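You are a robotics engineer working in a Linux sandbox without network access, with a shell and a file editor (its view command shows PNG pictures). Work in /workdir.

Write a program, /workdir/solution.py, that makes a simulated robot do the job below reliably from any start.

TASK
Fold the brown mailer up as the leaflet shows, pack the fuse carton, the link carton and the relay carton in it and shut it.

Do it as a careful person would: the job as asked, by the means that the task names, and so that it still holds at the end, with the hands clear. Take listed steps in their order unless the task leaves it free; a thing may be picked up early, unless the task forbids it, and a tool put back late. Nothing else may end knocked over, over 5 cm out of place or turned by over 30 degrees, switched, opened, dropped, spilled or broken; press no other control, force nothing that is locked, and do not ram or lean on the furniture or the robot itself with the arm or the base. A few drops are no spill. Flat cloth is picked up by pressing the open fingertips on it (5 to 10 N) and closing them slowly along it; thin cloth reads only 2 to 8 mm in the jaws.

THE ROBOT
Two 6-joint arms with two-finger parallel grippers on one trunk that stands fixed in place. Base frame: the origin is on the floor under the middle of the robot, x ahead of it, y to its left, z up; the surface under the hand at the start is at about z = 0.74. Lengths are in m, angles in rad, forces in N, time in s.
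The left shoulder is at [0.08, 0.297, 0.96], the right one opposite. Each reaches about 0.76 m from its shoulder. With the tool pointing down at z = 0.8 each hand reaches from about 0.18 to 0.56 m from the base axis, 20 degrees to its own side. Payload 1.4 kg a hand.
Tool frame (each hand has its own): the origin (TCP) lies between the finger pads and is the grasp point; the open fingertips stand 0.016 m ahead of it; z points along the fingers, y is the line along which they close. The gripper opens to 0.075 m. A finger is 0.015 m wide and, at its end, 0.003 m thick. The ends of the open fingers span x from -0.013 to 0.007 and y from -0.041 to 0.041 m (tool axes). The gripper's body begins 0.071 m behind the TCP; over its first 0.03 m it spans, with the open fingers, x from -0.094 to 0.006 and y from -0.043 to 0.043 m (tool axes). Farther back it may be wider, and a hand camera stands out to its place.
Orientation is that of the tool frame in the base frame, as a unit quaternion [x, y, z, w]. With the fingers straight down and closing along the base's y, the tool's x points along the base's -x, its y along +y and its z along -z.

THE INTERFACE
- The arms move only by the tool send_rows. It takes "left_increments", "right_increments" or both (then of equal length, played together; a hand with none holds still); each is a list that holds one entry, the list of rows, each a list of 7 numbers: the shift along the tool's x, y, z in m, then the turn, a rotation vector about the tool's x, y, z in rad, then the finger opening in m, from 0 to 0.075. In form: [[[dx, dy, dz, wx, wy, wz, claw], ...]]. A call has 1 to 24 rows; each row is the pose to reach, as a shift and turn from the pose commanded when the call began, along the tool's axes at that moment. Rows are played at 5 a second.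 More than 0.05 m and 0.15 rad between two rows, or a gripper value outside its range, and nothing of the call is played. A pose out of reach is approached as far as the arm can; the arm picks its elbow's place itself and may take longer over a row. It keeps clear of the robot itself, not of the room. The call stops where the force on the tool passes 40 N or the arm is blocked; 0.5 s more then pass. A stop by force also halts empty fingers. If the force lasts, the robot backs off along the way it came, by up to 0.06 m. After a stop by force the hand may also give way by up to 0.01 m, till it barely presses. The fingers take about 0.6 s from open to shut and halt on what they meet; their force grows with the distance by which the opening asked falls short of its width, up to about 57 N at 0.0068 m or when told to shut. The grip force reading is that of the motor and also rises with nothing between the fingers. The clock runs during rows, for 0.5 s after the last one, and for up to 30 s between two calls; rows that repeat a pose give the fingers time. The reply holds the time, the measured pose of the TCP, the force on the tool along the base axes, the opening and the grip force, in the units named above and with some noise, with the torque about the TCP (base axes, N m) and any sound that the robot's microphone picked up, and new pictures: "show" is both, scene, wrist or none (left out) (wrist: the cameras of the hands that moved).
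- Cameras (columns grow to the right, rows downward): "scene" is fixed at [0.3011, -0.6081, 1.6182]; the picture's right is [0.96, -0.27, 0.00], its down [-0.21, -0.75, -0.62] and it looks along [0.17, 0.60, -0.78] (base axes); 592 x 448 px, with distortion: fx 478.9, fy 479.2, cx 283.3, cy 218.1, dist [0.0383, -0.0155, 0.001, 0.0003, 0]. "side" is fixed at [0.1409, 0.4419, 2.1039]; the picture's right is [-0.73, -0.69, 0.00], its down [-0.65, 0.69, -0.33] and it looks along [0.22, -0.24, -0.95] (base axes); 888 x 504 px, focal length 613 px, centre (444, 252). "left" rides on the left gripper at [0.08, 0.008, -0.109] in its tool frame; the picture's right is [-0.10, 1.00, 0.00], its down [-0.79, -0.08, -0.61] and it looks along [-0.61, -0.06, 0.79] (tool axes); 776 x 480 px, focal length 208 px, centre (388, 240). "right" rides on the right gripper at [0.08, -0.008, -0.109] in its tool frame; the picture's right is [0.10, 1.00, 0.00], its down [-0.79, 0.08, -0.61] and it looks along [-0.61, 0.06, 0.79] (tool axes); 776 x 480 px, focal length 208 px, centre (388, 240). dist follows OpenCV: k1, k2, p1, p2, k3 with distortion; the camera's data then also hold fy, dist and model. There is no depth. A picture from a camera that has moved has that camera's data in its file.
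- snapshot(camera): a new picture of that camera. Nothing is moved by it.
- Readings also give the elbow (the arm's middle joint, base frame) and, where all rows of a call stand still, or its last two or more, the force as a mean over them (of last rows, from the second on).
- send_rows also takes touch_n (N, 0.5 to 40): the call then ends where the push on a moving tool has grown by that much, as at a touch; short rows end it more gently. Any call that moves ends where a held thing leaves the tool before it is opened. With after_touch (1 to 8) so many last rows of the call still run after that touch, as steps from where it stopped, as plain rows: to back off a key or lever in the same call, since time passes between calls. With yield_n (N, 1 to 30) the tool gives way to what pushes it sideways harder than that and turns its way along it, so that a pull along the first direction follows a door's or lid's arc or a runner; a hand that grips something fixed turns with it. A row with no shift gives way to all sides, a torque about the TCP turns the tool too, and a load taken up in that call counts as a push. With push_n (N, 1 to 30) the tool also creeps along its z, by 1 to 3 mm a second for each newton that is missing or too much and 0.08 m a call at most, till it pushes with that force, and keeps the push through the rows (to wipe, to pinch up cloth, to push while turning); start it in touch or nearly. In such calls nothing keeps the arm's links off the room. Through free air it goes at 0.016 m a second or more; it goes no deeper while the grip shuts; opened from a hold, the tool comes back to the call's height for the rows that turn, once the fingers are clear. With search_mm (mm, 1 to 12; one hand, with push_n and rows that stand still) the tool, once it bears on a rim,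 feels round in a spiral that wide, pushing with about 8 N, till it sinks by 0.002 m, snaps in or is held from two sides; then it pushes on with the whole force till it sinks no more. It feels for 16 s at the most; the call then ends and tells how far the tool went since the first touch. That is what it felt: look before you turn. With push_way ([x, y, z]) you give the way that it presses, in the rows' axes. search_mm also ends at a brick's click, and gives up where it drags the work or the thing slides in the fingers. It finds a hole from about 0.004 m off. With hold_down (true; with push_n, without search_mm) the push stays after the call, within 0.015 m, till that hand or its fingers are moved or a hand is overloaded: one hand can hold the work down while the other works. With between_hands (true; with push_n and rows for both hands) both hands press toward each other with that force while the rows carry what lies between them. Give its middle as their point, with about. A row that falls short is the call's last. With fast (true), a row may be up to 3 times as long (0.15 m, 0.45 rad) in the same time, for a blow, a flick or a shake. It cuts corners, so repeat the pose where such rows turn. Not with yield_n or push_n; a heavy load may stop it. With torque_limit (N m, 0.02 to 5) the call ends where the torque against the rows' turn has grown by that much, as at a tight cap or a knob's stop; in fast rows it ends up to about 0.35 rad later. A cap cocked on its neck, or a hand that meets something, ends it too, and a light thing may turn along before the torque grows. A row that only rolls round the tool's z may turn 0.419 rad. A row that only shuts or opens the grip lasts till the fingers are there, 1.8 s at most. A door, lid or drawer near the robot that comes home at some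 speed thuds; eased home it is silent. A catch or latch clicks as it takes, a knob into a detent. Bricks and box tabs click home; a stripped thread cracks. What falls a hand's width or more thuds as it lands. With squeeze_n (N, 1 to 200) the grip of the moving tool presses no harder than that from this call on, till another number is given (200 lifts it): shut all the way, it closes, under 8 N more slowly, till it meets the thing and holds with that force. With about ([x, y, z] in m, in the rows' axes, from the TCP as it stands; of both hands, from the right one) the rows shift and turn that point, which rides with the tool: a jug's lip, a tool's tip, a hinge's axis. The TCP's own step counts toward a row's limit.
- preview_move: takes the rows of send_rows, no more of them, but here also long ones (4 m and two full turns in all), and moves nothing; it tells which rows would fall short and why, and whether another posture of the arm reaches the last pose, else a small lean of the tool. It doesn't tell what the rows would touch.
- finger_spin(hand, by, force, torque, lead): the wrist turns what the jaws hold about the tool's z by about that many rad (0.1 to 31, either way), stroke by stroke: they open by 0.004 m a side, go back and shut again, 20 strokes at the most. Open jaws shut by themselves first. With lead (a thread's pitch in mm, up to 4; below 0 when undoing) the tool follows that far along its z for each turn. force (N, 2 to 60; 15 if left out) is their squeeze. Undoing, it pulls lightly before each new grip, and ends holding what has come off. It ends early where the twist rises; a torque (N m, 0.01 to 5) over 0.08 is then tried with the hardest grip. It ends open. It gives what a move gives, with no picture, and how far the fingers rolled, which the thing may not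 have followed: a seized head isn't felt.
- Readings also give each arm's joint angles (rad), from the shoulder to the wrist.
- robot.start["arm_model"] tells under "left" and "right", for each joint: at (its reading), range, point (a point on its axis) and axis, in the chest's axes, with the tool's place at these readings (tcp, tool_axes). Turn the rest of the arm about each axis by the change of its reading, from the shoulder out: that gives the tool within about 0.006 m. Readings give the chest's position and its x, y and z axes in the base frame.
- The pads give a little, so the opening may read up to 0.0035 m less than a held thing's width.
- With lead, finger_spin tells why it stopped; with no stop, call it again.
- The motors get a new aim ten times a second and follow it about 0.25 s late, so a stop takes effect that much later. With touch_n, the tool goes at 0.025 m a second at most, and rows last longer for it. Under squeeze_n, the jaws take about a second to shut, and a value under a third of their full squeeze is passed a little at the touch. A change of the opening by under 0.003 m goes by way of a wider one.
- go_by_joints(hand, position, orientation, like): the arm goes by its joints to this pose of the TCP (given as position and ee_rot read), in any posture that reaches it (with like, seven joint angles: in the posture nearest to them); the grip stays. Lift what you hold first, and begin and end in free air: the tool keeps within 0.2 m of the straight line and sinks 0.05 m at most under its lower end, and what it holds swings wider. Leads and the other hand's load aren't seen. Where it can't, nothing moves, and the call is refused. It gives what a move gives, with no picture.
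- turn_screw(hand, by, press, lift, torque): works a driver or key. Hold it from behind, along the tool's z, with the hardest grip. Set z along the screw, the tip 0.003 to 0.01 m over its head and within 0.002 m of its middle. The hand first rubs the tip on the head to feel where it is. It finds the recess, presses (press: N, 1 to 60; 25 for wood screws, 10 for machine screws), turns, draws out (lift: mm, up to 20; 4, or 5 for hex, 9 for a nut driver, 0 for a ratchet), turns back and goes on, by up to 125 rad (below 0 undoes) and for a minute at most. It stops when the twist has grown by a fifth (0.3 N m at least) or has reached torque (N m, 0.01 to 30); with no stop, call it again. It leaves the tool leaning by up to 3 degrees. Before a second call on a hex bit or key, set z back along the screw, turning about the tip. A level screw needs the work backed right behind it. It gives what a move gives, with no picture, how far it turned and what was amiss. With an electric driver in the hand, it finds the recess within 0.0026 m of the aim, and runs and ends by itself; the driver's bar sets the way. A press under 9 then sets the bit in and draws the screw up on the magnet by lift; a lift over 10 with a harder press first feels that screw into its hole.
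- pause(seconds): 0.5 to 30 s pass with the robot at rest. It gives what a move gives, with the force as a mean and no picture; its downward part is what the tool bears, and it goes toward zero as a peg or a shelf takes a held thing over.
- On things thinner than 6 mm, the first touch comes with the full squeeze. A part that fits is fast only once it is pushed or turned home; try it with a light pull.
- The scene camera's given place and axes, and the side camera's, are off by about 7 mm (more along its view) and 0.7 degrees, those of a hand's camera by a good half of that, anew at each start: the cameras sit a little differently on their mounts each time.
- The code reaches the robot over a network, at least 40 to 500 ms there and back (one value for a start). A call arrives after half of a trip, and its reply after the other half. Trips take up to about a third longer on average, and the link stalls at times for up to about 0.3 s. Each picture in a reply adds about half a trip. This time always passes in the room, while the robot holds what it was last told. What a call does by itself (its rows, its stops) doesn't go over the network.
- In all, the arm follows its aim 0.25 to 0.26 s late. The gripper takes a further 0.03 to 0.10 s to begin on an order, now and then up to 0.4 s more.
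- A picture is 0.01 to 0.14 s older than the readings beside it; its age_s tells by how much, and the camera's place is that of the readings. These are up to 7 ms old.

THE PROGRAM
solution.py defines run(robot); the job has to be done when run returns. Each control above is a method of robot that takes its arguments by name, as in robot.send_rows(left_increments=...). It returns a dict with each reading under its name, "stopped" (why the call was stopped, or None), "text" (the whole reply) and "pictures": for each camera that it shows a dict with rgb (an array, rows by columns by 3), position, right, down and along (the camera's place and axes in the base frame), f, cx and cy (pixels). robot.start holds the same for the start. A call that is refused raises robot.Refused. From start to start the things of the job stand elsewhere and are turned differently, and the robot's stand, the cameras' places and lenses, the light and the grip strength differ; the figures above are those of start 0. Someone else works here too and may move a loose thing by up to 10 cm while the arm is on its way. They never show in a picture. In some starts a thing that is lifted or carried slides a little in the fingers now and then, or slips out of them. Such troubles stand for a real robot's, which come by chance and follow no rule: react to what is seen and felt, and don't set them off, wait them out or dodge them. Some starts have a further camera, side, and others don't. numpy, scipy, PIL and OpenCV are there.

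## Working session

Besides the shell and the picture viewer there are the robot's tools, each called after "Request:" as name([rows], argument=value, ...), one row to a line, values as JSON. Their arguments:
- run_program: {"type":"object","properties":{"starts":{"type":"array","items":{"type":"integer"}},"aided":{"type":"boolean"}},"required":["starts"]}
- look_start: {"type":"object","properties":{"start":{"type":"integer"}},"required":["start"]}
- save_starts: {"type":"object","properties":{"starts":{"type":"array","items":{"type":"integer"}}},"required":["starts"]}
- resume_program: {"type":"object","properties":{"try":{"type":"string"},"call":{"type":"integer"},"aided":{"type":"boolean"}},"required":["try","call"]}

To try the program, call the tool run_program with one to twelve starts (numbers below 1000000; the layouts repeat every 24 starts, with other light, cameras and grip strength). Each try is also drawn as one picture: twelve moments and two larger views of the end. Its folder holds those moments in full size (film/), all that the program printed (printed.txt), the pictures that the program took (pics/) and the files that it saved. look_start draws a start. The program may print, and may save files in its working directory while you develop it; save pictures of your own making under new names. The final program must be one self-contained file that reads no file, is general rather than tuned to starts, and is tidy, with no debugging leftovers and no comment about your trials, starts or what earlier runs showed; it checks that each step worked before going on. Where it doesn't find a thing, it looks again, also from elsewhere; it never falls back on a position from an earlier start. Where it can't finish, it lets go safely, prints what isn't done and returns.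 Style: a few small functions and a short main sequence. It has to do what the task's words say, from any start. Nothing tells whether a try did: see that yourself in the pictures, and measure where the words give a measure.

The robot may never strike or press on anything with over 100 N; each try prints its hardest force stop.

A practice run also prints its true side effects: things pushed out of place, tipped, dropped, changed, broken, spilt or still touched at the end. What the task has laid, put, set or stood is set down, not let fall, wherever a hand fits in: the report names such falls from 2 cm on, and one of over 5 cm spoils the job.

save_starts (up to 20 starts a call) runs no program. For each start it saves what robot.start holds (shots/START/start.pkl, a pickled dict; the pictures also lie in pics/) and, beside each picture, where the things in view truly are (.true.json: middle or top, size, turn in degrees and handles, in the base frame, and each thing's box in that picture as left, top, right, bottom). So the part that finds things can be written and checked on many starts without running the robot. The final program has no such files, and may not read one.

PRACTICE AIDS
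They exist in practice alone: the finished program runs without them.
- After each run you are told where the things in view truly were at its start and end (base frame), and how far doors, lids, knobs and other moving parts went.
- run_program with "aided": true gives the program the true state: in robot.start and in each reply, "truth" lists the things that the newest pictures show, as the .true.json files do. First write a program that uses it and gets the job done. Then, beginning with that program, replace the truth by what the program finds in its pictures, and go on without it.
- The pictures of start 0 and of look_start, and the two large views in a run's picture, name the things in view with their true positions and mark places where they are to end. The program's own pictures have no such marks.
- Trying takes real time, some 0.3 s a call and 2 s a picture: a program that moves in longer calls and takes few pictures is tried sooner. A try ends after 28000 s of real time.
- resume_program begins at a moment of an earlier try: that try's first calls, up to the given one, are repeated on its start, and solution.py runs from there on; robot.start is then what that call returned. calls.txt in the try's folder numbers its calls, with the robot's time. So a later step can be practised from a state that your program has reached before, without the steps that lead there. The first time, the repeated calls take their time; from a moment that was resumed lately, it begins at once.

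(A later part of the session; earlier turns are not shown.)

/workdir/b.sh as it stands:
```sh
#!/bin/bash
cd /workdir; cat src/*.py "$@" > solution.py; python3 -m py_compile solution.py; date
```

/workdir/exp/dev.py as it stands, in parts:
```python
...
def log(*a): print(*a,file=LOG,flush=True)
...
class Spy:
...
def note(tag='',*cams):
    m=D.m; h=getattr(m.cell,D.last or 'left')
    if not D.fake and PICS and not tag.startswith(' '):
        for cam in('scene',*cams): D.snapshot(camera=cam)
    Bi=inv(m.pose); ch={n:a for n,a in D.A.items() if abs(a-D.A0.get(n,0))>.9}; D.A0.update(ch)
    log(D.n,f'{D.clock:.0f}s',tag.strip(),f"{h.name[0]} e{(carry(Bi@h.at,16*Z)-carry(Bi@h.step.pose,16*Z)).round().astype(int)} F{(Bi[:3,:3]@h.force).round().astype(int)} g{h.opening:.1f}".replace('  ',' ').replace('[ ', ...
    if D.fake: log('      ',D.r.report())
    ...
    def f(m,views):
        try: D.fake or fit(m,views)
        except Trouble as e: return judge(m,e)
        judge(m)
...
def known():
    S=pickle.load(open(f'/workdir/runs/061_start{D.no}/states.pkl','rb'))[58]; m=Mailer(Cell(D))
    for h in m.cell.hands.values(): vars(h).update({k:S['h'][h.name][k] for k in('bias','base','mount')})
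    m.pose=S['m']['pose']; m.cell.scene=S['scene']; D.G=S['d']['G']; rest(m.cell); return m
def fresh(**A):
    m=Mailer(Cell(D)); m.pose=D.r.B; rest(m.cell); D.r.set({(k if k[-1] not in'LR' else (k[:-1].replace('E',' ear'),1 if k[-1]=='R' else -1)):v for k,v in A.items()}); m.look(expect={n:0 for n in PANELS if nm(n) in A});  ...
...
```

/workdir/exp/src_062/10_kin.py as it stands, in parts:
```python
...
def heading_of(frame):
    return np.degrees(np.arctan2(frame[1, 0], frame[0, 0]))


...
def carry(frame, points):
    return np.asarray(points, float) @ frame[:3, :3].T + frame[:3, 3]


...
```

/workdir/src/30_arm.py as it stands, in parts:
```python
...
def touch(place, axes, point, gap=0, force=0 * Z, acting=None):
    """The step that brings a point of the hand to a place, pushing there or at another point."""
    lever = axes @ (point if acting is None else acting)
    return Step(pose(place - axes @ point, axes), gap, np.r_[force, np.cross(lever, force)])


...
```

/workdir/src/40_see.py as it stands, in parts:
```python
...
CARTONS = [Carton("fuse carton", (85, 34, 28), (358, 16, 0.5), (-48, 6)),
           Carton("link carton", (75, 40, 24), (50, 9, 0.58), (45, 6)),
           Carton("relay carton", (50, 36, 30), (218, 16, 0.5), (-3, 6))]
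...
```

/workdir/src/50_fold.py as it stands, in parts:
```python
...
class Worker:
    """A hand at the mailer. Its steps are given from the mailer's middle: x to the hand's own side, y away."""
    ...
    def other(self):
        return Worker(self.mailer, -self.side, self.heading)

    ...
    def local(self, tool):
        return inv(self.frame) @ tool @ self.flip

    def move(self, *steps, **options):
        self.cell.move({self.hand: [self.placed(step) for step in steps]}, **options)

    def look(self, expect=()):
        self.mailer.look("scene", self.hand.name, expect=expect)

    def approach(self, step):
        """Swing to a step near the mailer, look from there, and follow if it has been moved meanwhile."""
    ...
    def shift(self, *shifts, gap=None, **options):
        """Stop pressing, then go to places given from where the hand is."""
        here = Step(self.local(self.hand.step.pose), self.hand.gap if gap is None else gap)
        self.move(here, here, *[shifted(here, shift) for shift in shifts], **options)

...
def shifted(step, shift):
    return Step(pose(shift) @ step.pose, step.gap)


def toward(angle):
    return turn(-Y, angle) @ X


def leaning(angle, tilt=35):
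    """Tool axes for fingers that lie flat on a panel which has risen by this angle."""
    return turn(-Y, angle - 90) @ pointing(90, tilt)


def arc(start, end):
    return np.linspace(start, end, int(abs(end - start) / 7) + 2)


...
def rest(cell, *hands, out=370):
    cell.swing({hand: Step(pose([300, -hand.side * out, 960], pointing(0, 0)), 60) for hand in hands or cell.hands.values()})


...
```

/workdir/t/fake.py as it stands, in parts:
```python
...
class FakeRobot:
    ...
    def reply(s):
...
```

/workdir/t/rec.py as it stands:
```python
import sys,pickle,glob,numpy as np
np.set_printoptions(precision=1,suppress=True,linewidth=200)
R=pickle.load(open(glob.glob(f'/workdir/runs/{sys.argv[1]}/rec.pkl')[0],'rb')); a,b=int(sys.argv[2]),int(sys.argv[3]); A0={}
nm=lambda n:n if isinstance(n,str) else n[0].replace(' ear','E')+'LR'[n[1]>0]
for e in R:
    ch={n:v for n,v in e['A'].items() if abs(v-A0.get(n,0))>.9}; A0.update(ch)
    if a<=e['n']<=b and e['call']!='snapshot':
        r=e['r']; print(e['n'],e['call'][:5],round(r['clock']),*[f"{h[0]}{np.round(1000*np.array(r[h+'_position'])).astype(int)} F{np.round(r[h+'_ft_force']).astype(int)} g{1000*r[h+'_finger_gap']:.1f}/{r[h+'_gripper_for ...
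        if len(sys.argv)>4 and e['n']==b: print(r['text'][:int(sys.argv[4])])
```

```bash
cd /workdir && cat src/40_see.py src/60_pack.py src/70_shut.py src/90_main.py
```

```text
class Mailer:
    """Where the mailer is and how far each of its panels is folded, as last seen."""

    def __init__(self, cell):
        self.cell, self.pose, self.angles = cell, None, dict.fromkeys(PANELS, 0)
        self.loose, self.free, self.holder = [], [], None

    def numbers(self):
        return np.r_[self.pose[:2, 3], heading_of(self.pose), [self.angles[name] for name in self.free]]

    def arrange(self, numbers):
        self.pose = lying(*numbers[:3])
        self.angles.update(zip(self.free, numbers[3:]))
        return self.pose @ np.array([frame for name, frame in panel_frames(self.angles).items() if name])

    def outline(self):
        panel, points, _ = EDGES
        return np.array([carry(frame, point) for frame, point in zip(self.arrange(self.numbers())[panel], points)])

    def merit(self, views):
        def overlap(numbers):
            frames = self.arrange(numbers)
            return sum(view.overlap(frames) for view in views)
        return overlap

    def find(self, views):
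        """Search the whole table."""
        borders = [view.card & (cv2.dilate(np.uint8(view.table), np.ones((7, 7))) > 0) for view in views]
        places = [place for view, border in zip(views, borders) if border.any()
                  for place in view.ground(np.argwhere(border)[::5, ::-1]) if norm(place[:2]) < 750]
        require(places, "no card is seen on the table")
        self.free, merit = [], self.merit(views)
        starts = [(*(np.median(places, 0) - turn(Z, heading) @ MIDDLE)[:2], heading) for heading in range(0, 360, 30)]
        self.arrange(max((climb(merit, start, [8, 8, 3]) for start in starts + [self.numbers()]), key=merit))
        for name in self.loose:
            self.free = [name]
            self.arrange(max([self.numbers()] + [[*self.numbers()[:3], angle] for angle in range(0, 91, 10)], key=merit))

    def fit(self, views):
        def likely(numbers):
            return merit(numbers) - 3 * abs(numbers - start).sum() - norm((numbers - start)[3:]) ** 2 / 3

        count, merit = len(self.free), self.merit(views)
        start = best = self.numbers()
        for steps in [1, 1, 0.4], [5, 5, 2]:
            best = climb(likely, best, steps + count * [2])
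        fit_edges(views, lambda change: self.arrange(best + change), np.array([20, 20, 10] + count * [4]), [8, 5, 3])

    def search(self):
        views = self.cell.views()
        self.find(views)
        self.free = list(self.loose)
        self.fit(views)

    def look(self, *cameras, expect=()):
        """Measure the mailer anew. expect: the angles toward which panels have just been folded."""
        views, expect = self.cell.views(*cameras), dict(expect)
        self.free = [name for name in PANELS if name in expect or name in self.loose]
        before, merit = self.numbers(), self.merit(views)
        self.angles.update(expect)
        way = self.numbers() - before
        self.arrange(before + way * max(np.linspace(0, 1, 7), key=lambda share: merit(before + share * way) + 150 * share))
        self.fit(views)


def calibrate(cell, mailer, scene, shots):
    """Learn from pictures of the flat blank how the arms are misread and how the cameras sit."""
    start, eye, mounts = mailer.numbers(), cell.scene, {hand: hand.mount for hand in cell.hands.values()}

    def arrange(numbers):
        cell.scene = scene.eye = eye @ nudge(numbers[3:9])
        for (hand, mount), own in zip(mounts.items(), numbers[9:].reshape(2, 3, 6)):
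            shoulder = pose(hand.chain.points[0])
            hand.bias, hand.mount, hand.base = own[0], mount @ nudge(own[1]), shoulder @ nudge(own[2]) @ inv(shoulder)
        for view, hand, joints in shots:
            view.eye = hand.true(joints) @ hand.mount
        return mailer.arrange(start + numbers[:3])

    arm = np.r_[0.01, 0.01, 0.01, 0.05, 0.03, 0.03, np.repeat([4, 0.007, 15, 0.02], 3)]
    fit_edges([scene] + [view for view, *_ in shots], arrange,
              np.r_[40, 40, 8, np.repeat([10, 0.012], 3), arm, arm], [40, 30, 20, 12, 6, 3, 3])


Carton = namedtuple("Carton", "name size colour place")
CARTONS = [Carton("fuse carton", (85, 34, 28), (358, 16, 0.5), (-48, 6)),
           Carton("link carton", (75, 40, 24), (50, 9, 0.58), (45, 6)),
           Carton("relay carton", (50, 36, 30), (218, 16, 0.5), (-3, 6))]
CORNERS = np.array([(x, y, z) for x in (-0.5, 0.5) for y in (-0.5, 0.5) for z in (0, 1)])
COMPASS = np.array([turn(Z, angle)[:2, 0] for angle in range(0, 360, 15)]).T


def spot_carton(view, carton):
    """The poses at which a carton would look like a patch of its colour in a view, each with its miss in mm."""
    sides, label = view.coloured(*carton.colour), (view.cover == 0) & (view.hsv[..., 2] > 125)
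    mask = cv2.morphologyEx(np.uint8(sides | label), cv2.MORPH_CLOSE, np.ones((5, 5)))
    patches = cv2.connectedComponents(cv2.morphologyEx(mask, cv2.MORPH_OPEN, np.ones((3, 3))))[1]
    found = []
    for patch in np.flatnonzero(np.bincount(patches[sides & (patches > 0)]) > 20):
        pixels = np.argwhere(patches == patch)[:, ::-1]
        extent, middle = (pixels @ COMPASS).max(0) + 0.5, view.ground(pixels.mean(0), carton.size[2] / 2)[0]
        if norm(middle[:2]) < 950 and middle[0] > 150:
            fit = min((least_squares(lambda numbers: (view.project(CORNERS * carton.size, lying(*numbers)) @ COMPASS).max(0) - extent,
                                     [*middle[:2], heading], max_nfev=15) for heading in (5, 65, 125)), key=lambda fit: fit.cost)
            miss = np.sqrt(np.mean(fit.fun ** 2))
            if miss < 0.8 + 0.04 * np.ptp(pixels, axis=0).mean():
                found.append(((miss + 0.5) * norm(middle - view.eye[:3, 3]) / view.focal[0], lying(*fit.x)))
    return found


def locate(views, carton):
    """The pose of a carton according to the view that shows it best, or None."""
    return min([spot for view in views for spot in spot_carton(view, carton)], key=lambda spot: spot[0], default=(0, None))[1]


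def shows(view, carton, frame):
    """Whether a view has a carton's colour where that carton should be."""
    mask = np.zeros(view.tint.shape, np.uint8)
    cv2.fillConvexPoly(mask, cv2.convexHull(np.int32(view.project(CORNERS * carton.size, frame))), 1)
    trace("shows", np.sum(view.coloured(*carton.colour) & (mask > 0)) / max(1, mask.sum()))
    return np.sum(view.coloured(*carton.colour) & (mask > 0)) > 0.04 * mask.sum()


SHELF = [(530, 385), (470, 462), (440, 395), (420, 535)]


def seek(cell, *cartons):
    """Look for cartons, from other places too, and give their poses."""
    views = []
    for out in (370, 520, 240):
        rest(cell, out=out)
        views += cell.views()
        frames = [locate(views, carton) for carton in cartons]
        if all(frame is not None for frame in frames):
            return frames
    raise Trouble("a carton is not found")


def carton_grip(carton, tilt=32, lean=0, skew=0, quarters=0):
    """The open fingers at two sides of a carton, in its own axes."""
    axes = turn(Z, skew + 90 * quarters) @ turn(X, lean) @ pointing(0, tilt)
    return touch((carton.size[2] - 15) * Z, axes, 16 * Z, min(75, carton.size[1 - quarters] + 24 + abs(skew) / 2))


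def all_grips(carton):
    """Grips for a carton that lies anyhow, the plainest first."""
    turns = product((10, 0, 20, 32, 43), (0, 8, -8), (0, 12, -12, 24, -24, 35, -35), range(1 + (carton.size[0] < 60)))
    return [carton_grip(carton, *each) for each in sorted(turns, key=lambda each: np.abs(each) @ [0, 2, 1, 20])]


def first_in_reach(hand, frames, grips):
    """The first pose of a carton, taken from either end, and the first grip with which the hand reaches it."""
    for frame, grip in product(frames, grips):
        for end in sorted([frame, frame @ hinge(Z, Z, 180)], key=lambda end: -(end @ grip.pose)[:, 0] @ hand.step.pose[:, 0]):
            if hand.reaches(*[shifted(moved(end, grip), height * Z) for height in (0, 70)]):
                return end, grip
    return None, None


def nearer_hand(cell, frame):
    return cell.left if frame[1, 3] > 0 else cell.right


def pick(cell, carton, frame, grips, height):
    """Lift a carton with the first of the grips that is in reach. Gives the hand and how it holds the carton."""
    hand = nearer_hand(cell, frame)
    for looks in range(4):
        frame, grip = first_in_reach(hand, [frame], grips)
        require(grip, f"the {carton.name} is out of reach")
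        above = shifted(moved(frame, grip), 70 * Z)
        if looks and row_count(hand.step, above, 50) < 3:
            break
        cell.swing({hand: above})
        frame = locate(cell.views(hand.name, "scene"), carton)
        require(frame is not None, f"the {carton.name} is no longer there")
    cell.move({hand: [above, shifted(above, -48 * Z)]}, speed=60)
    cell.move({hand: [shifted(above, -70 * Z)]}, speed=25)
    hand.berth = hand.step._replace(gap=0)
    cell.move({hand: [hand.berth]}, settle=4, squeeze_n=25)
    cell.move({hand: [shifted(hand.berth, height * Z)]}, speed=60)
    note(f"picked {carton.name}", hand.name)
    require(hand.opening > 20, f"the {carton.name} is not in the fingers")
    skew = (heading_of(grip.pose @ hinge(Z, Z, 90)) + 45) % 90 - 45
    return hand, moved(hinge(Z, Z, -skew), grip._replace(gap=0))


def set_down(cell, hand, step, height, clear):
    cell.move({hand: [shifted(step, height * Z), shifted(step, 8 * Z)]})
    cell.move({hand: [step._replace(push=np.r_[-2 * Z, 0, 0, 0])]}, speed=20)
    note(" down")
    step, hand.berth = step._replace(gap=min(75, hand.opening + clear)), None
    cell.move({hand: [step, step, step, shifted(step, max(70, height) * Z)]}, speed=60)


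def park(mailer, carton):
    """Set a carton aside, clear of the blank and of the hands' ways, and turned as it is to be packed."""
    cell = mailer.cell
    frame, *others = seek(cell, carton, *[other for other in CARTONS if other != carton])
    hand, grip = pick(cell, carton, frame, all_grips(carton), 40)
    taken = np.concatenate([mailer.outline(), *[carry(other, np.outer([-1, 0, 1], 40 * X)) for other in others]])
    spots = sorted([lying(x, -hand.side * y, 0) for x, y in SHELF], key=lambda spot: -min(60, *norm(taken - spot[:3, 3], axis=1)))
    spot, grip = first_in_reach(hand, spots, [grip])
    require(grip, "no free place is in reach")
    set_down(cell, hand, moved(spot, grip), 40, 20)


def pack(mailer, carton):
    cell, place, grips = mailer.cell, pose([*carton.place, CARD], turn(Z, 90)), [carton_grip(carton)]
    release(mailer)
    frame, = seek(cell, carton)
    inside = all(abs(inv(mailer.pose) @ frame)[:2, 3] < [95, 57])
    if not inside and (abs(frame[1, 0]) > 0.5 or not first_in_reach(nearer_hand(cell, frame), [frame], grips)[1]):
        park(mailer, carton)
        frame, = seek(cell, carton)
    hand, grip = pick(cell, carton, frame, grips, 79 if inside else 40)
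    beside = moved(mailer.pose @ pose([230 * hand.side, 0, 82], turn(Z, 90)), grip)
    cell.move({hand: [beside if inside else shifted(beside, -42 * Z)]})
    mailer.look("scene", hand.name)
    cell.move({hand: [beside]})
    set_down(cell, hand, moved(mailer.pose @ place, grip), 79, 7)
    note("packed", hand.name)
    require(shows(*cell.views(hand.name), carton, mailer.pose @ place), f"the {carton.name} is not seen in the mailer")
    cell.move({hand: [shifted(beside, 18 * Z)._replace(gap=60)]})


def fold_wing(worker):
    """One finger leads the wing round, the other stays behind the lid, till they pinch it almost flat."""
    _, crease, axis, _ = PANELS["wing", 1]
    angles = worker.mailer.angles

    def astride(angle, clear=5, behind=18):
        lid = panel_frames(angles)["lid"]
        tip = carry(lid @ hinge(crease, axis, angle), (136, 192, -clear))
        gap = np.clip(carry(lid, (0, 192, -behind))[1] - tip[1], 1, 75)
        return touch(tip, turn(X, 9 - angle / 13) @ pointing(180, 60), (0, gap / 2, 16), gap)

    hold_front(worker.other)
    worker.approach(shifted(astride(0, 30), [70, -15, 50]))
    worker.move(shifted(astride(0, 30), 40 * X), astride(0, 30))
    work_crease(worker, [astride(angle) for angle in arc(0, 160)] + [astride(163, 0, 0)], 8, speed=50)
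    worker.move(*[astride(angle) for angle in arc(160, 75)], speed=50)
    worker.shift([50, -65, 20])
    worker.look({("wing", worker.side): 95})
    require(angles["wing", worker.side] > 75, "the wing has sprung back")


def fold_tuck(worker):
    """Crease the tuck flap, with the lid leant back to suit the wrist."""
    steps = [tuck_grip({"back": 88, "lid": lid, "tuck": tuck}, force=2) for lid, tuck in np.linspace((0, 12), (-30, 108), 14)]
    hold_front(worker.other)
    pinch_tuck(worker)
    worker.move(*steps, speed=70)
    note(" tuck bent")
    worker.check_pinch()
    worker.move(tuck_grip({"back": 88, "lid": -15, "tuck": 84}), tuck_grip({"back": 88, "tuck": 58}), speed=70)
    let_go(worker, 40, 60)
    worker.mailer.angles.update(lid=-6, tuck=58)


def hold_side(worker):
    """Take the outer edge of a side wall's top between the fingertips and press it down, clear of the lid's way."""
    def at_edge(out, up, force=0):
        return touch(np.array([99 + out, -25, 66 + up]), leaning(42, 20), (6, 4.5, 16), 9, -force * (Z + X / 8))

    worker.approach(at_edge(60, 50))
    worker.move(at_edge(25, 8), speed=60)
    worker.move(at_edge(6, 3.5), at_edge(-3, 3), at_edge(-3, 0), at_edge(-3, 0, 16), speed=20, settle=2)
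    note("holds", worker.hand.name)
    require(norm((worker.hand.at - worker.hand.step.pose)[:3, 3]) < 12, "the fingers have slid off the side wall")


def shut(worker):
    """Draw the lid forward, take its corner between the fingers so that the tuck flap curls in, and press it home."""
    angles = worker.mailer.angles

    def astride(lid, depth, nod, tilt, gap, back, down):
        """The far finger's tip on the lid, so deep behind the tuck flap's crease, pushing back and down."""
        spot = carry(panel_frames({"back": 90, "lid": lid})["lid"], (15, 236.2 - depth, 0))
        return touch(spot, turn(X, nod) @ pointing(180, tilt), (6, -gap / 2, 16), gap, back * Y - down * Z)

    def lead(*stages):
        for pair in zip(stages, stages[1:]):
            worker.move(*through(astride, *pair), speed=40)
            note(f" lead {pair[1][:3]}")

    start = angles["lid"] + 1.5 * (angles["back"] - 90) - 16, 12, 8, 46, 1, 0, 0
    release(worker.mailer)
    hold_side(worker.other)
    worker.approach(shifted(astride(*start), [130, 0, 25]))
    worker.move(shifted(astride(*start), 25 * Z), astride(*start), speed=60)
    lead(start, (47, 12, -5, 48, 1, 0, 0), (48, 14, -5, 48, 52, 0, 0), (50, 26, 19, 46, 50, 1, 1.5), (53, 36, 28, 39, 42, 2, 2.5),
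         (71, 37, 44, 29, 42, 2.5, 2), (82, 36, 20, 27, 38, 1, 2), (87, 34, 0, 25, 38, 0, 2), (90, 34, -3, 25, 38, 0, 8))
    note("pressed", worker.hand.name)
    worker.cell.pause(20)
    for each in worker, worker.other:
        each.shift(20 * Z, [70, -20, 90], speed=60)
    rest(worker.cell)
    worker.mailer.look(expect={"back": 90, "lid": 90, "tuck": 90})
    note("shut")
    require(angles["lid"] > 72, "the lid has come up again")


def withdraw(cell, hand):
    """Put back a carton that the hand carries, let go of anything else, and back out of the work."""
    if hand.berth and hand.opening > 15:
        cell.move({hand: [shifted(hand.step, (hand.berth.pose[2, 3] + 79 - hand.step.pose[2, 3]) * Z)]})
        set_down(cell, hand, hand.berth, 79, 20)
    here, hand.berth = Step(hand.step.pose, min(75, hand.opening + 20)), None
    if here.pose[2, 3] < 940 or here.pose[0, 3] > 340:
        out = shifted(here, -60 * here.pose[:3, 2])
        for step in here, out, shifted(out, [0, -40 * hand.side, max(0, 870 - out.pose[2, 3])]):
            cell.move({hand: [step]}, speed=60, settle=1, squeeze_n=200)


def attempt(mailer, work, *arguments):
    """Do a piece of work; where it goes wrong, back off, look for the mailer and begin again."""
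    cell = mailer.cell
    for number in range(4):
        try:
            if number and work is not survey:
                mailer.search()
            return work(*arguments)
        except (Trouble, cell.robot.Refused) as trouble:
            print(f"{work.__name__}: {trouble}")
        mailer.holder = None
        for hand, move in product(cell.hands.values(), (withdraw, rest)):
            with suppress(Trouble, cell.robot.Refused):
                move(cell, hand)
    raise Trouble(f"{work.__name__} keeps going wrong")


def fold_up(mailer, do):
    do(survey, mailer)
    for carton in CARTONS:
        do(park, mailer, carton)
    side = 1 if abs(heading_of(mailer.pose)) < 90 else -1
    first, second = Worker(mailer, side), Worker(mailer, -side)
    do(line_up, mailer, side)
    do(raise_front, mailer, side)
    do(raise_back, mailer, -side)
    do(face_robot, second)
    for worker, name in product((first, second), ("back ear", "front ear")):
        do(fold_ear, worker, name)
    for worker in second, first:
        do(roll_side, worker)


def fill(mailer, do):
    for carton in CARTONS:
        do(pack, mailer, carton)


def close(mailer, do):
    left, right = Worker(mailer, -1), Worker(mailer, 1)
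    do(fold_wing, right)
    do(fold_wing, left)
    do(fold_tuck, left)
    do(shut, left)


def run(robot):
    mailer = Mailer(Cell(robot))
    stages = {"folding the mailer up": fold_up, "packing the cartons": fill, "shutting the mailer": close}
    for done, stage in enumerate(stages.values()):
        try:
            stage(mailer, partial(attempt, mailer))
        except Trouble as trouble:
            print(f"Stopped, as {trouble}. Not done: {', '.join(list(stages)[done:])}.")
            return
    print("The mailer is folded, packed and shut.")
```

```bash
cd /workdir && grep -n "limit" runs/062_start*/log.txt | cut -c1-150 | head -20; grep -h "span" runs/062_start{0,1,2,3,4}/log.txt | cut -c1-120 | head -70; python3 t/rec.py 063_start1 109 111 900
```

```text
runs/062_start11/log.txt:140:  # 432 {'stopped in row 5 (right hand)': 'the force on the tool passed its limit at 40 N (the readings are from after th
runs/062_start11/log.txt:141:!! 432 roll_side: stopped in row 5 (right hand): the force on the tool passed its limit at 40 N (the readings are from af
runs/062_start2/log.txt:122:  # 391 {'stopped in row 6 (left hand)': 'the force on the tool passed its limit at 45 N (the readings are from after the 
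runs/062_start2/log.txt:123:!! 391 roll_side: stopped in row 6 (left hand): the force on the tool passed its limit at 45 N (the readings are from afte
runs/062_start2/log.txt:139:  # 436 {'stopped in row 5 (left hand)': 'the force on the tool passed its limit at 48 N (the readings are from after the 
runs/062_start2/log.txt:140:!! 436 roll_side: stopped in row 5 (left hand): the force on the tool passed its limit at 48 N (the readings are from afte
runs/062_start2/log.txt:157:  # 482 {'stopped in row 5 (left hand)': 'the force on the tool passed its limit at 47 N (the readings are from after the 
runs/062_start2/log.txt:158:!! 482 roll_side: stopped in row 5 (left hand): the force on the tool passed its limit at 47 N (the readings are from afte
runs/062_start3/log.txt:179:  # 536 {'stopped in row 5 (left hand)': 'the force on the tool passed its limit at 54 N (the readings are from after the 
runs/062_start3/log.txt:180:!! 536 roll_side: stopped in row 5 (left hand): the force on the tool passed its limit at 54 N (the readings are from afte
runs/062_start4/log.txt:100:  # 408 {'stopped in row 2 (left hand)': 'the force on the tool passed its limit at 40 N (the readings are from after the 
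runs/062_start4/log.txt:101:!! 408 raise_front: stopped in row 2 (left hand): the force on the tool passed its limit at 40 N (the readings are from af
runs/062_start4/log.txt:147:  # 563 {'stopped in row 2 (left hand)': 'the force on the tool passed its limit at 40 N (the readings are from after the 
runs/062_start4/log.txt:148:!! 563 raise_front: stopped in row 2 (left hand): the force on the tool passed its limit at 40 N (the readings are from af
runs/062_start5/log.txt:184:  # 609 {'stopped in row 6 (left hand)': 'the force on the tool passed its limit at 49 N (the readings are from after the 
runs/062_start5/log.txt:185:!! 609 roll_side: stopped in row 6 (left hand): the force on the tool passed its limit at 49 N (the readings are from afte
runs/062_start7/log.txt:8:  # 66 {'stopped in row 7 (left hand)': 'the force on the tool passed its limit at 45 N (the readings are from after the sto
runs/062_start7/log.txt:9:!! 66 park: stopped in row 7 (left hand): the force on the tool passed its limit at 45 N (the readings are from after the st
160 211s span press 20 l e[4 -4 -3] F[0 1 12] g69.6 (385, 36, -174, 0) 
162 214s span closed l e[6 -5 -5] F[2 -1 21] g67.5  
164 218s span 52 inside 14 g -21.2 l e[6  2 -11] F[2 -2 13] g41.5 (384, 35, -174, 0) front=15
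176 230s span press 20 l e[3 -4 -3] F[0 0 11] g67.9 (383, 34, -174, 0) 
178 233s span closed l e[5 -6 -5] F[2 -2 17] g66.9  
180 236s span 38 inside 14 g -3.8 l e[4 -2 -4] F[-1 -1 18] g57.5 (383, 32, -174, 0) front=55
209 334s span press 14 r e[3 3 -1] F[6 4 20] g63.2  
211 336s span closed r e[3 4 -1] F[4 3 20] g60.1 (407, -55, -178, 0) 
213 340s span 52 inside 7 g -25.8 r e[2 -5 -10] F[1 2 6] g31.3 (407, -52, -178, 0) tuck=14
225 353s span press 16 r e[3 3 -1] F[4 2 19] g62.7  
227 355s span closed r e[3 3 -2] F[5 3 22] g58.5 (407, -53, -178, 0) 
229 358s span 38 inside 6 g -4.9 r e[2 1 -1] F[0 -1 14] g50.9 (407, -52, -178, 0) tuck=56
171 233s span press 20 r e[-4 -3 -3] F[0 1 14] g69.7 (387, -35, -6, 0) 
173 236s span closed r e[-5 -5 -5] F[-4 -3 22] g68.7  
175 241s span 52 inside 13 g -57.5 r e[-8  8 -22] F[2 5 3] g5.2 (386, -36, -6, 0) 
187 254s span press 20 r e[-3 -3 -3] F[-2 0 13] g69.2 (386, -33, -6, 0) 
189 257s span closed r e[-5 -5 -4] F[-4 -5 22] g68.1  
191 262s span 52 inside 13 g -35.9 r e[-6  5 -15] F[2 0 10] g26.8 (386, -34, -6, 0) front=6
203 275s span press 20 r e[-3 -3 -3] F[-1 -3 11] g69.2 (386, -32, -6, 0) 
205 277s span closed r e[-4 -5 -4] F[-2 -1 20] g68.4  
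207 281s span 47 inside 14 g -14.6 r e[-5 -1 -8] F[4 4 13] g48.0 (386, -31, -6, 0) front=16
219 295s span press 20 r e[-4 -4 -3] F[-2 -3 12] g68.0 (383, -32, -7, 0) 
221 297s span closed r e[-6 -5 -4] F[-3 -3 22] g66.9  
223 300s span 38 inside 14 g -4.5 r e[-5 -4 -4] F[-1 -2 17] g56.7 (383, -31, -7, 0) front=57
252 401s span press 20 l e[-4 3 -2] F[-2 3 15] g64.5  
254 404s span closed l e[-4 4 -3] F[-3 3 23] g62.6  
256 407s span 52 inside 8 g -14.7 l e[-3 -1 -8] F[1 2 12] g42.4 (406, 53, -2, 0) tuck=15
268 421s span press 17 l e[-4 3 -2] F[-3 2 18] g62.8  
270 423s span closed l e[-4 4 -3] F[-4 4 23] g60.0  
272 426s span 37 inside 9 g -4.0 l e[-3 2 -3] F[-2 1 15] g51.5 (406, 52, -2, 0) tuck=56
143 211s span press 20 r e[-4 -4 -3] F[-3 -2 14] g69.0  
145 213s span closed r e[-5 -4 -4] F[-3 -2 24] g63.9  
147 217s span 52 inside 8 g -4.3 r e[-4 -2 -4] F[-1 -1 18] g58.4 (395, -31, 7, 0) front=54
176 320s span press 20 l e[-3 3 -1] F[-1 3 13] g63.3  
178 323s span closed l e[-4 3 -3] F[-5 3 24] g60.3  
180 327s span 52 inside 7 g -21.4 l e[-2 -5 -10] F[3 0 8] g35.7  tuck=16
192 342s span press 16 l e[-4 4 -2] F[-3 -1 19] g62.9  
194 344s span closed l e[-4 3 -2] F[-5 1 19] g55.2 (407, 63, 0, 0) 
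196 348s span 37 inside 6 g -3.8 l e[-3 0 -2] F[-4 2 16] g51.7  tuck=56
188 306s span press 20 r e[-3 -4 -3] F[-2 -1 15] g69.4 (398, -32, 4, 0) 
190 309s span closed r e[-4 -4 -4] F[-5 -2 22] g68.4  
192 313s span 52 inside 15 g -14.6 r e[-5 1 -8] F[-1 -3 13] g48.1 (398, -31, 4, 0) front=16
204 329s span press 20 r e[-3 -4 -3] F[-1 0 14] g68.6 (397, -28, 4, 0) 
206 331s span closed r e[-4 -4 -4] F[-4 -2 22] g67.8  
208 335s span 38 inside 15 g -4.5 r e[-4 -3 -4] F[-3 -3 17] g56.7 (397, -27, 4, 0) front=57
237 440s span press 14 l e[-4 3 -2] F[-5 3 21] g63.5  
239 442s span closed l e[-4 3 -1] F[-5 3 20] g59.0  
241 446s span 52 inside 6 g -5.3 l e[-3 1 -2] F[-3 3 12] g51.8  tuck=55
317 616s span press 16 l e[5 -3 -1] F[5 -3 19] g69.7 (397, 34, 175, 0) 
319 619s span closed l e[6 -4 -2] F[4 -3 22] g68.6  
321 623s span 52 inside 13 g -23.1 l e[5  4 -10] F[2 -1 9] g39.6  
333 642s span press 15 l e[4 -4 -1] F[4 -4 20] g69.4  
335 645s span closed l e[4 -3 -2] F[2 -3 21] g66.3 (397, 35, 175, 0) 
337 650s span 52 inside 8 g -31.1 l e[5  5 -12] F[2 -4 8] g31.6  
349 668s span press 14 l e[3 -4 -1] F[4 -3 21] g69.2 (396, 36, 175, 0) 
351 671s span closed l e[3 -3 -2] F[2 -3 21] g63.4 (397, 36, 175, 0) 
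353 677s span 52 inside 7 g -54.6 l e[6  9 -19] F[-3 5 1] g8.1 (396, 38, 175, 0) 
365 696s span press 16 l e[4 -4 -1] F[3 -2 19] g69.1  
367 699s span closed l e[4 -4 -2] F[3 -3 21] g64.7 (396, 39, 175, 0) 
369 705s span 52 inside 8 g -46.6 l e[4  9 -17] F[-3 5 6] g16.1 (396, 40, 175, 0) 
381 724s span press 15 l e[3 -4 -1] F[3 -1 20] g68.8  
383 727s span closed l e[3 -3 -2] F[4 -3 19] g63.8  
385 732s span 52 inside 7 g -45.6 l e[7  7 -18] F[1 -4 7] g17.1 (396, 43, 175, 0) 
406 767s span press 15 l e[4 -4 -1] F[4 -4 20] g69.8 (396, 43, 176, 0) 
424 796s span press 12 l e[5 -4 -2] F[4 -6 23] g69.8 (396, 42, 175, 0) 
426 798s span closed l e[4 -3 -2] F[4 -3 19] g61.5 (397, 42, 175, 0) 
428 803s span 50 inside 5 g -31.4 l e[4  4 -12] F[-3 3 5] g31.3 (396, 45, 176, 0) 
440 822s span press 10 l e[5 -4 -2] F[5 -3 25] g69.8 (396, 47, 176, 0) 
442 824s span closed l e[4 -2 -1] F[3 -4 22] g62.1 (396, 48, 176, 0) 
444 830s span 52 inside 6 g -59.1 l e[7  5 -18] F[-1 0 1] g3.6 (396, 51, 176, 0) 
109 send_ 160 l[299 368 960] F[0 1 0] g59.6/0 r[ 408 -130  758] F[-2 -3 24] g69.1/0 (389, -42, -2, 0) 
110 send_ 161 l[299 368 960] F[ 0  2 -1] g59.6/0 r[ 410 -127  760] F[ 0 -1  3] g66.2/0 (390, -41, -2, 0) 
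111 send_ 163 l[299 368 960] F[1 0 0] g59.6/0 r[ 408 -130  772] F[ 0  0 -1] g74.8/0 (391, -40, -2, 0) 
clock: 163.0
left_position: [0.2988, 0.3675, 0.9605]
left_ee_rot: [-0.017, 0.999, -0.005, -0.036]
left_ft_force: [0.7, 0.2, -0.5]
left_moment: [0.01, -0.03, 0.03]
left_finger_gap: 0.0596
left_gripper_force: 0.2
left_joint angles: [-0.237, 0.141, 0.0, 1.766, 1.306, 1.576, -0.202]
left_elbow: [0.1153, 0.3112, 1.2224]
right_position: [0.4084, -0.1296, 0.7716]
right_ee_rot: [0.042, 0.969, 0.02, 0.241]
right_ft_force: [0.4, 0.0, -0.8]
right_moment: [0.01, -0.03, -0.01]
right_finger_gap: 0.0748
right_gripper_force: 0.0
right_joint angles: [0.487, 0.503, 0.0, 2.136, 0.054, 1.775, 0.525]
right_elbow: [0.1911, -0.2312, 1.1921]
right joints allow a turn about the tool's z of: [1.571, -2.618]
chest position: [0.0, -0.0, 0.9601]
chest axes: [[1.0, 0.0, 0.0], [0.0, 1.0, 0.0], [0.0, 0.0, 1.0]]
stops so far: 1, the hardest at 40 N
```

```bash
cd /workdir && cat > exp/e.py <<'EOF'
def probe(worker,tag,end=9,S=16,P=20,L=9,tilt=14,crease=np.array([59,28,3.]),width=62.7,name='front'):
    x,y,_=crease; gap=width+7; h=worker.hand; t0=-2.6
    def at_edge(clear, push=0 * Z):
        return touch(np.array([x + width + clear, y, 0]), leaning(84, tilt), (6, -gap / 2, 16), gap, push)
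    def at_crease(tip, inside, spread, order, push, share=1,lat=0):
        return touch(crease - inside * X, leaning(90 + tip, tilt), (6, spread / 2, 16), order,-push * Z-lat*toward(tip), (6, spread * (share - 0.5), 16))
    def say(t):
        T=worker.local(h.at); f,b=[carry(T,(6,s*h.opening/2,16)) for s in(1,-1)]; F=inv(worker.frame)[:3,:3]@h.force
        log(f"  {tag[:2]} {t:>5} a{D.A[name]:5.1f} g{h.opening:5.1f}/{worker.cell.reply.get(h.name+'_gripper_force',0):2.0f} f{f[0]-x:5.1f}{f[2]-3:5.1f} b{b[0]-x-width:5.1f}{b[2]:5.1f} slip{b[2]-f[2]+3-width*toward(D.A[name])[2]:5.1f} F{F[0]:3.0f}{F[2]:3.0f}",D.M[:2])
    log(D.n,tag)
    try:
        worker.approach(shifted(at_edge(5), 65 * Z))
        worker.move(shifted(at_edge(5), 6 * Z))
        worker.move(at_edge(5, -2 * Z), at_edge(-2, -2 * Z - 2 * X), speed=20, settle=1)
        inside = x + 2 - carry(worker.local(h.at), (6, gap / 2, 16))[0]
        worker.move(at_crease(t0, inside, gap, gap, 4, 0.5), at_crease(t0, inside, gap, gap, 13, .85), settle=2); say('press')
        worker.move(at_crease(t0, inside, gap - 2, 0, 13, .85), settle=1, squeeze_n=9); say('shut')
        worker.move(at_crease(t0, inside, gap - 2, 0, P, .9), settle=1)
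        worker.move(at_crease(t0, inside, gap - 2, 0, P, .9), settle=1, squeeze_n=S); say('firm')
        worker.move(*[at_crease(tip, inside, gap - 2, 0, P,1,L*np.interp(tip,[-1,6],[.2,1])) for tip in (-2,-1.2,-.4,.4,1.2,3,6,9)],speed=40); say(9)
        if end>9:
            worker.move(*[at_crease(tip, inside-2, gap - 4, 0, P,1,L) for tip in (13,17,21)],speed=40); say(21)
            worker.move(*[at_crease(tip, inside - 3.5, width, 0, P,1,L*np.interp(tip,[21,45],[1,0])) for tip in arc(26, end)], speed=40); say(end)
            if h.opening > width - 12:
                worker.move(*[at_crease(end - 12, inside - 3.5, width, order, push) for order, push in [(0, P), (75, P / 2), (75, 0)]], speed=40)
        else:
            worker.move(at_crease(0, inside, gap - 2, 0, P),speed=40)
    except (Trouble,D.Refused) as e: log('  T',str(e)[:70])
    worker.shift(15*Z,gap=75,speed=40,squeeze_n=200)
    worker.move(shifted(at_edge(5), 65 * Z)); 
    if D.fake: note(' x')
def go():
    m=fresh() if D.fake else known(); do=partial(attempt,m)
    if not D.fake:
        for carton in CARTONS: do(park,m,carton)
    side = 1 if abs(heading_of(m.pose)) < 90 else -1
    do(line_up,m,side); w=Worker(m, side, 90 - 90 * side)
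    probe(w,'V0 L3',L=3); probe(w,'V1 L9'); probe(w,'V2 tilt 26',tilt=26)
    probe(w,'V3 full',end=52)
    log('rest',D.A['front']); rest(m.cell); m.look(expect={'front':20})
    probe(w.other.other if 0 else Worker(m,-side,90-90*side),'T1 tuck',end=52,crease=np.array([236.2,0,3.]),width=57.1,name='tuck')
    log('rest',D.A['tuck'])
EOF
cat f.sh; KS=.7 MU=.6 N=12 ./f.sh exp/e.py 22 403 -38 12 2>&1 | tail -60 | cut -c1-200
```

```text
#!/bin/bash
# f.sh "exp files" fake-args...
cd /workdir; ./b.sh exp/dev.py $1 >/dev/null; shift; python3 t/fake.py "$@" | grep -v '^[a-z_]*: '; cut -c1-170 /tmp/fake/log.txt | grep -v "^ *$" | tail -${N:-45}
dry run ok
56 T1 tuck
  T1 press a  0.2 g 64.0/-1 f -5.6  0.2 b  1.3  0.7 slip  0.3 F  2 16 (401, -27)
  T1  shut a  0.4 g 62.8/ 9 f -5.2  0.2 b  0.4  0.9 slip  0.3 F  2 16 (401, -27)
  T1  firm a  0.6 g 61.2/16 f -3.8  0.2 b  0.2  1.1 slip  0.3 F  2 24 (401, -27)
  T1     9 a 12.9 g 58.8/16 f -2.5  0.7 b -1.5 13.6 slip  0.1 F 11 24 (401, -27)
  T1    21 a 24.0 g 53.3/16 f  0.8  1.5 b -6.8 24.1 slip -0.6 F 10 23 (402, -29)
  T1    52 a 54.6 g 50.8/16 f -0.2  4.6 b-26.3 47.9 slip -3.2 F  1 22 (402, -29)
70 81s x l e[0 0 0] F[1 -1 0] g64.1 (402, -30, 13, 0) tuck=25
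       Lf/tuck:27N Lf/lid:25N Lf/table:10N
rest 24.9
END 70 81s real 14s (402, -30, 13, 0) {'fuse carton': (530, 385, 740, 0, 0), 'link carton': (530, -385, 740, 0, 0), 'relay carton': (470, 462, 740, 0, 0)} front=24 back=-
!! 70 dry run ok
```

```bash
cd /workdir && ./b.sh exp/dev.py exp/e.py
```

```text
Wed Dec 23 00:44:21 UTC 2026
```

Request:
run_program(starts=[0,1,2,3,4,5,6,7,8,9,10,11], aided=true)

```text
start 0: the program ran to its end; ended at 226 s after 176 calls; force stops 1, the hardest at 40 N; side effects: mailer front is still touched; picture: runs/064_start0/film.png
truly, at the start (base frame, m): brown mailer middle [0.402, 0.108, 0.741], turned -116.0 degrees; fuse carton middle [0.311, 0.349, 0.754], turned 74.0 degrees; brown mailer inside top [0.406, 0.106, 0.743], turned -116.0 degrees; link carton middle [0.508, -0.333, 0.752], turned 77.0 degrees; relay carton middle [0.404, 0.368, 0.755], turned -100.0 degrees; brown mailer right front ear middle [0.267, 0.033, 0.741], turned to -0.0 degrees (shut 90.0, open 0.0); brown mailer right wall top middle [0.329, -0.045, 0.741], turned to 0.0 degrees (shut 90.0, open 0.0); brown mailer left front ear middle [0.377, 0.26, 0.741], turned to -0.0 degrees (shut 90.0, open 0.0); brown mailer right inner wall middle [0.314, -0.076, 0.741], turned to 0.0 degrees (shut 90.0, open 0.0); brown mailer right outer wall middle [0.344, -0.014, 0.741], turned to -0.0 degrees (shut 90.0, open 0.0); brown mailer front wall middle [0.321, 0.147, 0.741], turned to 0.0 degrees (shut 90.0, open 0.0); brown mailer left outer wall middle [0.461, 0.229, 0.741], turned to -0.0 degrees (shut 90.0, open 0.0); brown mailer right back ear middle [0.428, -0.045, 0.741], turned to 0.0 degrees (shut 90.0, open 0.0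); brown mailer left wall top middle [0.476, 0.261, 0.741], turned to 0.0 degrees (shut 90.0, open 0.0); brown mailer left inner wall middle [0.491, 0.292, 0.741], turned to 0.0 degrees (shut 90.0, open 0.0); brown mailer back wall middle [0.484, 0.068, 0.741], turned to -0.0 degrees (shut 90.0, open 0.0)
truly, at the end (base frame, m): brown mailer middle [0.397, 0.005, 0.742], turned 177.0 degrees; fuse carton middle [0.528, 0.385, 0.754], turned 0.0 degrees; brown mailer inside top [0.396, 0.001, 0.743], turned 177.0 degrees; link carton middle [0.527, -0.387, 0.752], turned 0.0 degrees; relay carton middle [0.468, 0.461, 0.755], turned -180.0 degrees; brown mailer front wall middle [0.402, 0.095, 0.743], turned to 2.7 degrees (shut 90.0, open 0.0); brown mailer left front ear middle [0.528, 0.086, 0.743], turned to 0.4 degrees (shut 90.0, open 0.0); brown mailer left outer wall middle [0.531, -0.003, 0.742], turned to 0.3 degrees (shut 90.0, open 0.0); brown mailer left wall top middle [0.566, -0.005, 0.742], turned to -0.1 degrees (shut 90.0, open 0.0); brown mailer right front ear middle [0.276, 0.102, 0.743], turned to 0.8 degrees (shut 90.0, open 0.0); brown mailer back wall middle [0.391, -0.086, 0.742], turned to -0.1 degrees (shut 90.0, open 0.0); brown mailer left inner wall middle [0.6, -0.008, 0.742], turned to -0.0 degrees (shut 90.0, open 0.0); brown mailer left back ear middle [0.517, -0.092, 0.742], turned to 0.2 degrees (shut 90.0, open 0.0); brown mailer right outer wall middle [0.262, 0.013, 0.742], turned to 0.3 degrees (shut 90.0, open 0.0); brown mailer right wall top middle [0.227, 0.015, 0.742], turned to -0.2 degrees (shut 90.0, open 0.0); brown mailer right back ear middle [0.265, -0.076, 0.742], turned to 0.2 degrees (shut 90.0, open 0.0)
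truly, parts that move: brown mailer right front ear turns from 90 (shut) to 0 (open) degrees: -0 at the start, -0 to 0.8 on the way, 0.8 at the end; brown mailer right wall top turns from 90 (shut) to 0 (open) degrees: 0 at the start, -0.2 to 0 on the way, -0.2 at the end; brown mailer left front ear turns from 90 (shut) to 0 (open) degrees: -0 at the start, -0.1 to 0.4 on the way, 0.4 at the end; brown mailer right inner wall turns from 90 (shut) to 0 (open) degrees: 0 at the start, 0 to 0 on the way, -0 at the end; brown mailer right outer wall turns from 90 (shut) to 0 (open) degrees: -0 at the start, -0.1 to 0.5 on the way, 0.3 at the end; brown mailer front wall turns from 90 (shut) to 0 (open) degrees: 0 at the start, 0 to 12.4 on the way, 2.7 at the end; brown mailer left outer wall turns from 90 (shut) to 0 (open) degrees: -0 at the start, -0 to 0.7 on the way, 0.3 at the end; brown mailer right back ear turns from 90 (shut) to 0 (open) degrees: 0 at the start, -0.1 to 0.2 on the way, 0.2 at the end
park: the relay carton is not in the fingers

start 1: the program ran to its end; ended at 248 s after 178 calls; force stops 1, the hardest at 40 N; side effects: none; picture: runs/064_start1/film.png
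truly, at the start (base frame, m): brown mailer middle [0.408, 0.05, 0.741], turned -85.0 degrees; fuse carton middle [0.682, 0.345, 0.754], turned 134.0 degrees; brown mailer inside top [0.412, 0.051, 0.743], turned -85.0 degrees; link carton middle [0.565, -0.184, 0.752], turned 76.0 degrees; relay carton middle [0.396, 0.428, 0.755], turned -178.0 degrees; brown mailer right front ear middle [0.33, -0.083, 0.741], turned to -0.0 degrees (shut 90.0, open 0.0); brown mailer left front ear middle [0.308, 0.168, 0.741], turned to -0.0 degrees (shut 90.0, open 0.0); brown mailer left inner wall middle [0.39, 0.254, 0.741], turned to 0.0 degrees (shut 90.0, open 0.0); brown mailer left wall top middle [0.393, 0.219, 0.741], turned to 0.0 degrees (shut 90.0, open 0.0); brown mailer left outer wall middle [0.396, 0.185, 0.741], turned to -0.0 degrees (shut 90.0, open 0.0); brown mailer front wall middle [0.318, 0.042, 0.741], turned to 0.0 degrees (shut 90.0, open 0.0); brown mailer right outer wall middle [0.419, -0.084, 0.741], turned to -0.0 degrees (shut 90.0, open 0.0); brown mailer right wall top middle [0.422, -0.119, 0.741], turned to 0.0 degrees (shut 90.0, open 0.0); brown mailer right inner wall middle [0.425, -0.153, 0.741], turned to 0.0 degrees (shut 90.0, open 0.0); brown mailer left back ear middle [0.486, 0.184, 0.741], turned to 0.0 degrees (shut 90.0, open 0.0); brown mailer right back ear middle [0.507, -0.068, 0.741], turned to 0.0 degrees (shut 90.0, open 0.0)
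truly, at the end (base frame, m): brown mailer middle [0.389, -0.029, 0.742], turned 0.0 degrees; fuse carton middle [0.528, 0.387, 0.754], turned 178.0 degrees; brown mailer inside top [0.389, -0.025, 0.743], turned 0.0 degrees; link carton middle [0.532, -0.384, 0.752], turned 0.0 degrees; relay carton middle [0.469, 0.463, 0.755], turned 180.0 degrees; brown mailer tuck flap middle [0.391, 0.234, 0.753], turned to 24.1 degrees (shut 90.0, open 0.0); brown mailer lid middle [0.39, 0.151, 0.742], turned to -0.1 degrees (shut 90.0, open 0.0); brown mailer right lid wing middle [0.506, 0.151, 0.742], turned to 0.3 degrees (shut 90.0, open 0.0); brown mailer left lid wing middle [0.275, 0.152, 0.742], turned to 0.2 degrees (shut 90.0, open 0.0); brown mailer back wall middle [0.39, 0.062, 0.742], turned to 0.0 degrees (shut 90.0, open 0.0); brown mailer right back ear middle [0.516, 0.06, 0.742], turned to 0.1 degrees (shut 90.0, open 0.0); brown mailer left back ear middle [0.263, 0.062, 0.742], turned to 0.2 degrees (shut 90.0, open 0.0); brown mailer right outer wall middle [0.524, -0.029, 0.742], turned to 0.2 degrees (shut 90.0, open 0.0); brown mailer left outer wall middle [0.254, -0.028, 0.742], turned to -0.0 degrees (shut 90.0, open 0.0); brown mailer right wall top middle [0.559, -0.03, 0.742], turned to 0.1 degrees (shut 90.0, open 0.0); brown mailer left wall top middle [0.219, -0.027, 0.741], turned to -0.2 degrees (shut 90.0, open 0.0)
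truly, parts that move: brown mailer right front ear turns from 90 (shut) to 0 (open) degrees: -0 at the start, -0.1 to 0.2 on the way, 0.2 at the end; brown mailer left front ear turns from 90 (shut) to 0 (open) degrees: -0 at the start, -0 to 0.4 on the way, 0.3 at the end; brown mailer left inner wall turns from 90 (shut) to 0 (open) degrees: 0 at the start, 0 to 0 on the way, -0 at the end; brown mailer left wall top turns from 90 (shut) to 0 (open) degrees: 0 at the start, -0.2 to 0 on the way, -0.2 at the end; brown mailer left outer wall turns from 90 (shut) to 0 (open) degrees: -0 at the start, -0.1 to -0 on the way, -0 at the end; brown mailer front wall turns from 90 (shut) to 0 (open) degrees: 0 at the start, 0 to 13.4 on the way, 0.1 at the end; brown mailer right outer wall turns from 90 (shut) to 0 (open) degrees: -0 at the start, -0 to 0.8 on the way, 0.2 at the end; brown mailer right wall top turns from 90 (shut) to 0 (open) degrees: 0 at the start, 0 to 0.2 on the way, 0.1 at the end

start 2: the program ran to its end; ended at 253 s after 181 calls; force stops 0; side effects: none; picture: runs/064_start2/film.png
truly, at the start (base frame, m): brown mailer middle [0.465, -0.159, 0.741], turned 36.0 degrees; fuse carton middle [0.461, 0.355, 0.754], turned 167.0 degrees; brown mailer inside top [0.463, -0.156, 0.743], turned 36.0 degrees; link carton middle [0.507, -0.381, 0.752], turned 100.0 degrees; relay carton middle [0.352, 0.233, 0.755], turned 105.0 degrees; brown mailer left outer wall middle [0.356, -0.239, 0.741], turned to -0.0 degrees (shut 90.0, open 0.0); brown mailer left back ear middle [0.311, -0.161, 0.741], turned to 0.0 degrees (shut 90.0, open 0.0); brown mailer left wall top middle [0.328, -0.259, 0.741], turned to -0.0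 degrees (shut 90.0, open 0.0); brown mailer tuck flap middle [0.309, 0.055, 0.741], turned to -0.0 degrees (shut 90.0, open 0.0); brown mailer left inner wall middle [0.3, -0.279, 0.741], turned to 0.0 degrees (shut 90.0, open 0.0); brown mailer left front ear middle [0.415, -0.305, 0.741], turned to -0.0 degrees (shut 90.0, open 0.0); brown mailer back wall middle [0.412, -0.086, 0.741], turned to -0.0 degrees (shut 90.0, open 0.0); brown mailer left lid wing middle [0.266, -0.081, 0.741], turned to 0.0 degrees (shut 90.0, open 0.0); brown mailer lid middle [0.36, -0.014, 0.741], turned to -0.0 degrees (shut 90.0, open 0.0); brown mailer right lid wing middle [0.452, 0.054, 0.741], turned to 0.0 degrees (shut 90.0, open 0.0); brown mailer front wall middle [0.518, -0.232, 0.741], turned to 0.0 degrees (shut 90.0, open 0.0)
truly, at the end (base frame, m): brown mailer middle [0.403, -0.014, 0.742], turned 23.0 degrees; fuse carton middle [0.527, 0.39, 0.754], turned -180.0 degrees; brown mailer inside top [0.402, -0.011, 0.743], turned 23.0 degrees; link carton middle [0.529, -0.379, 0.752], turned 180.0 degrees; relay carton middle [0.466, 0.468, 0.755], turned 180.0 degrees; brown mailer tuck flap middle [0.3, 0.227, 0.753], turned to 24.9 degrees (shut 90.0, open 0.0); brown mailer lid middle [0.333, 0.151, 0.742], turned to -0.1 degrees (shut 90.0, open 0.0); brown mailer right lid wing middle [0.439, 0.197, 0.742], turned to 0.1 degrees (shut 90.0, open 0.0); brown mailer left lid wing middle [0.226, 0.106, 0.742], turned to 0.1 degrees (shut 90.0, open 0.0); brown mailer back wall middle [0.368, 0.069, 0.742], turned to -0.0 degrees (shut 90.0, open 0.0); brown mailer right back ear middle [0.484, 0.117, 0.742], turned to 0.4 degrees (shut 90.0, open 0.0); brown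 mailer left back ear middle [0.252, 0.018, 0.742], turned to 0.0 degrees (shut 90.0, open 0.0); brown mailer left front ear middle [0.321, -0.143, 0.754], turned to 0.1 degrees (shut 90.0, open 0.0); brown mailer right outer wall middle [0.527, 0.039, 0.742], turned to 0.3 degrees (shut 90.0, open 0.0); brown mailer left outer wall middle [0.279, -0.067, 0.742], turned to 0.1 degrees (shut 90.0, open 0.0); brown mailer right wall top middle [0.559, 0.052, 0.742], turned to -0.0 degrees (shut 90.0, open 0.0)
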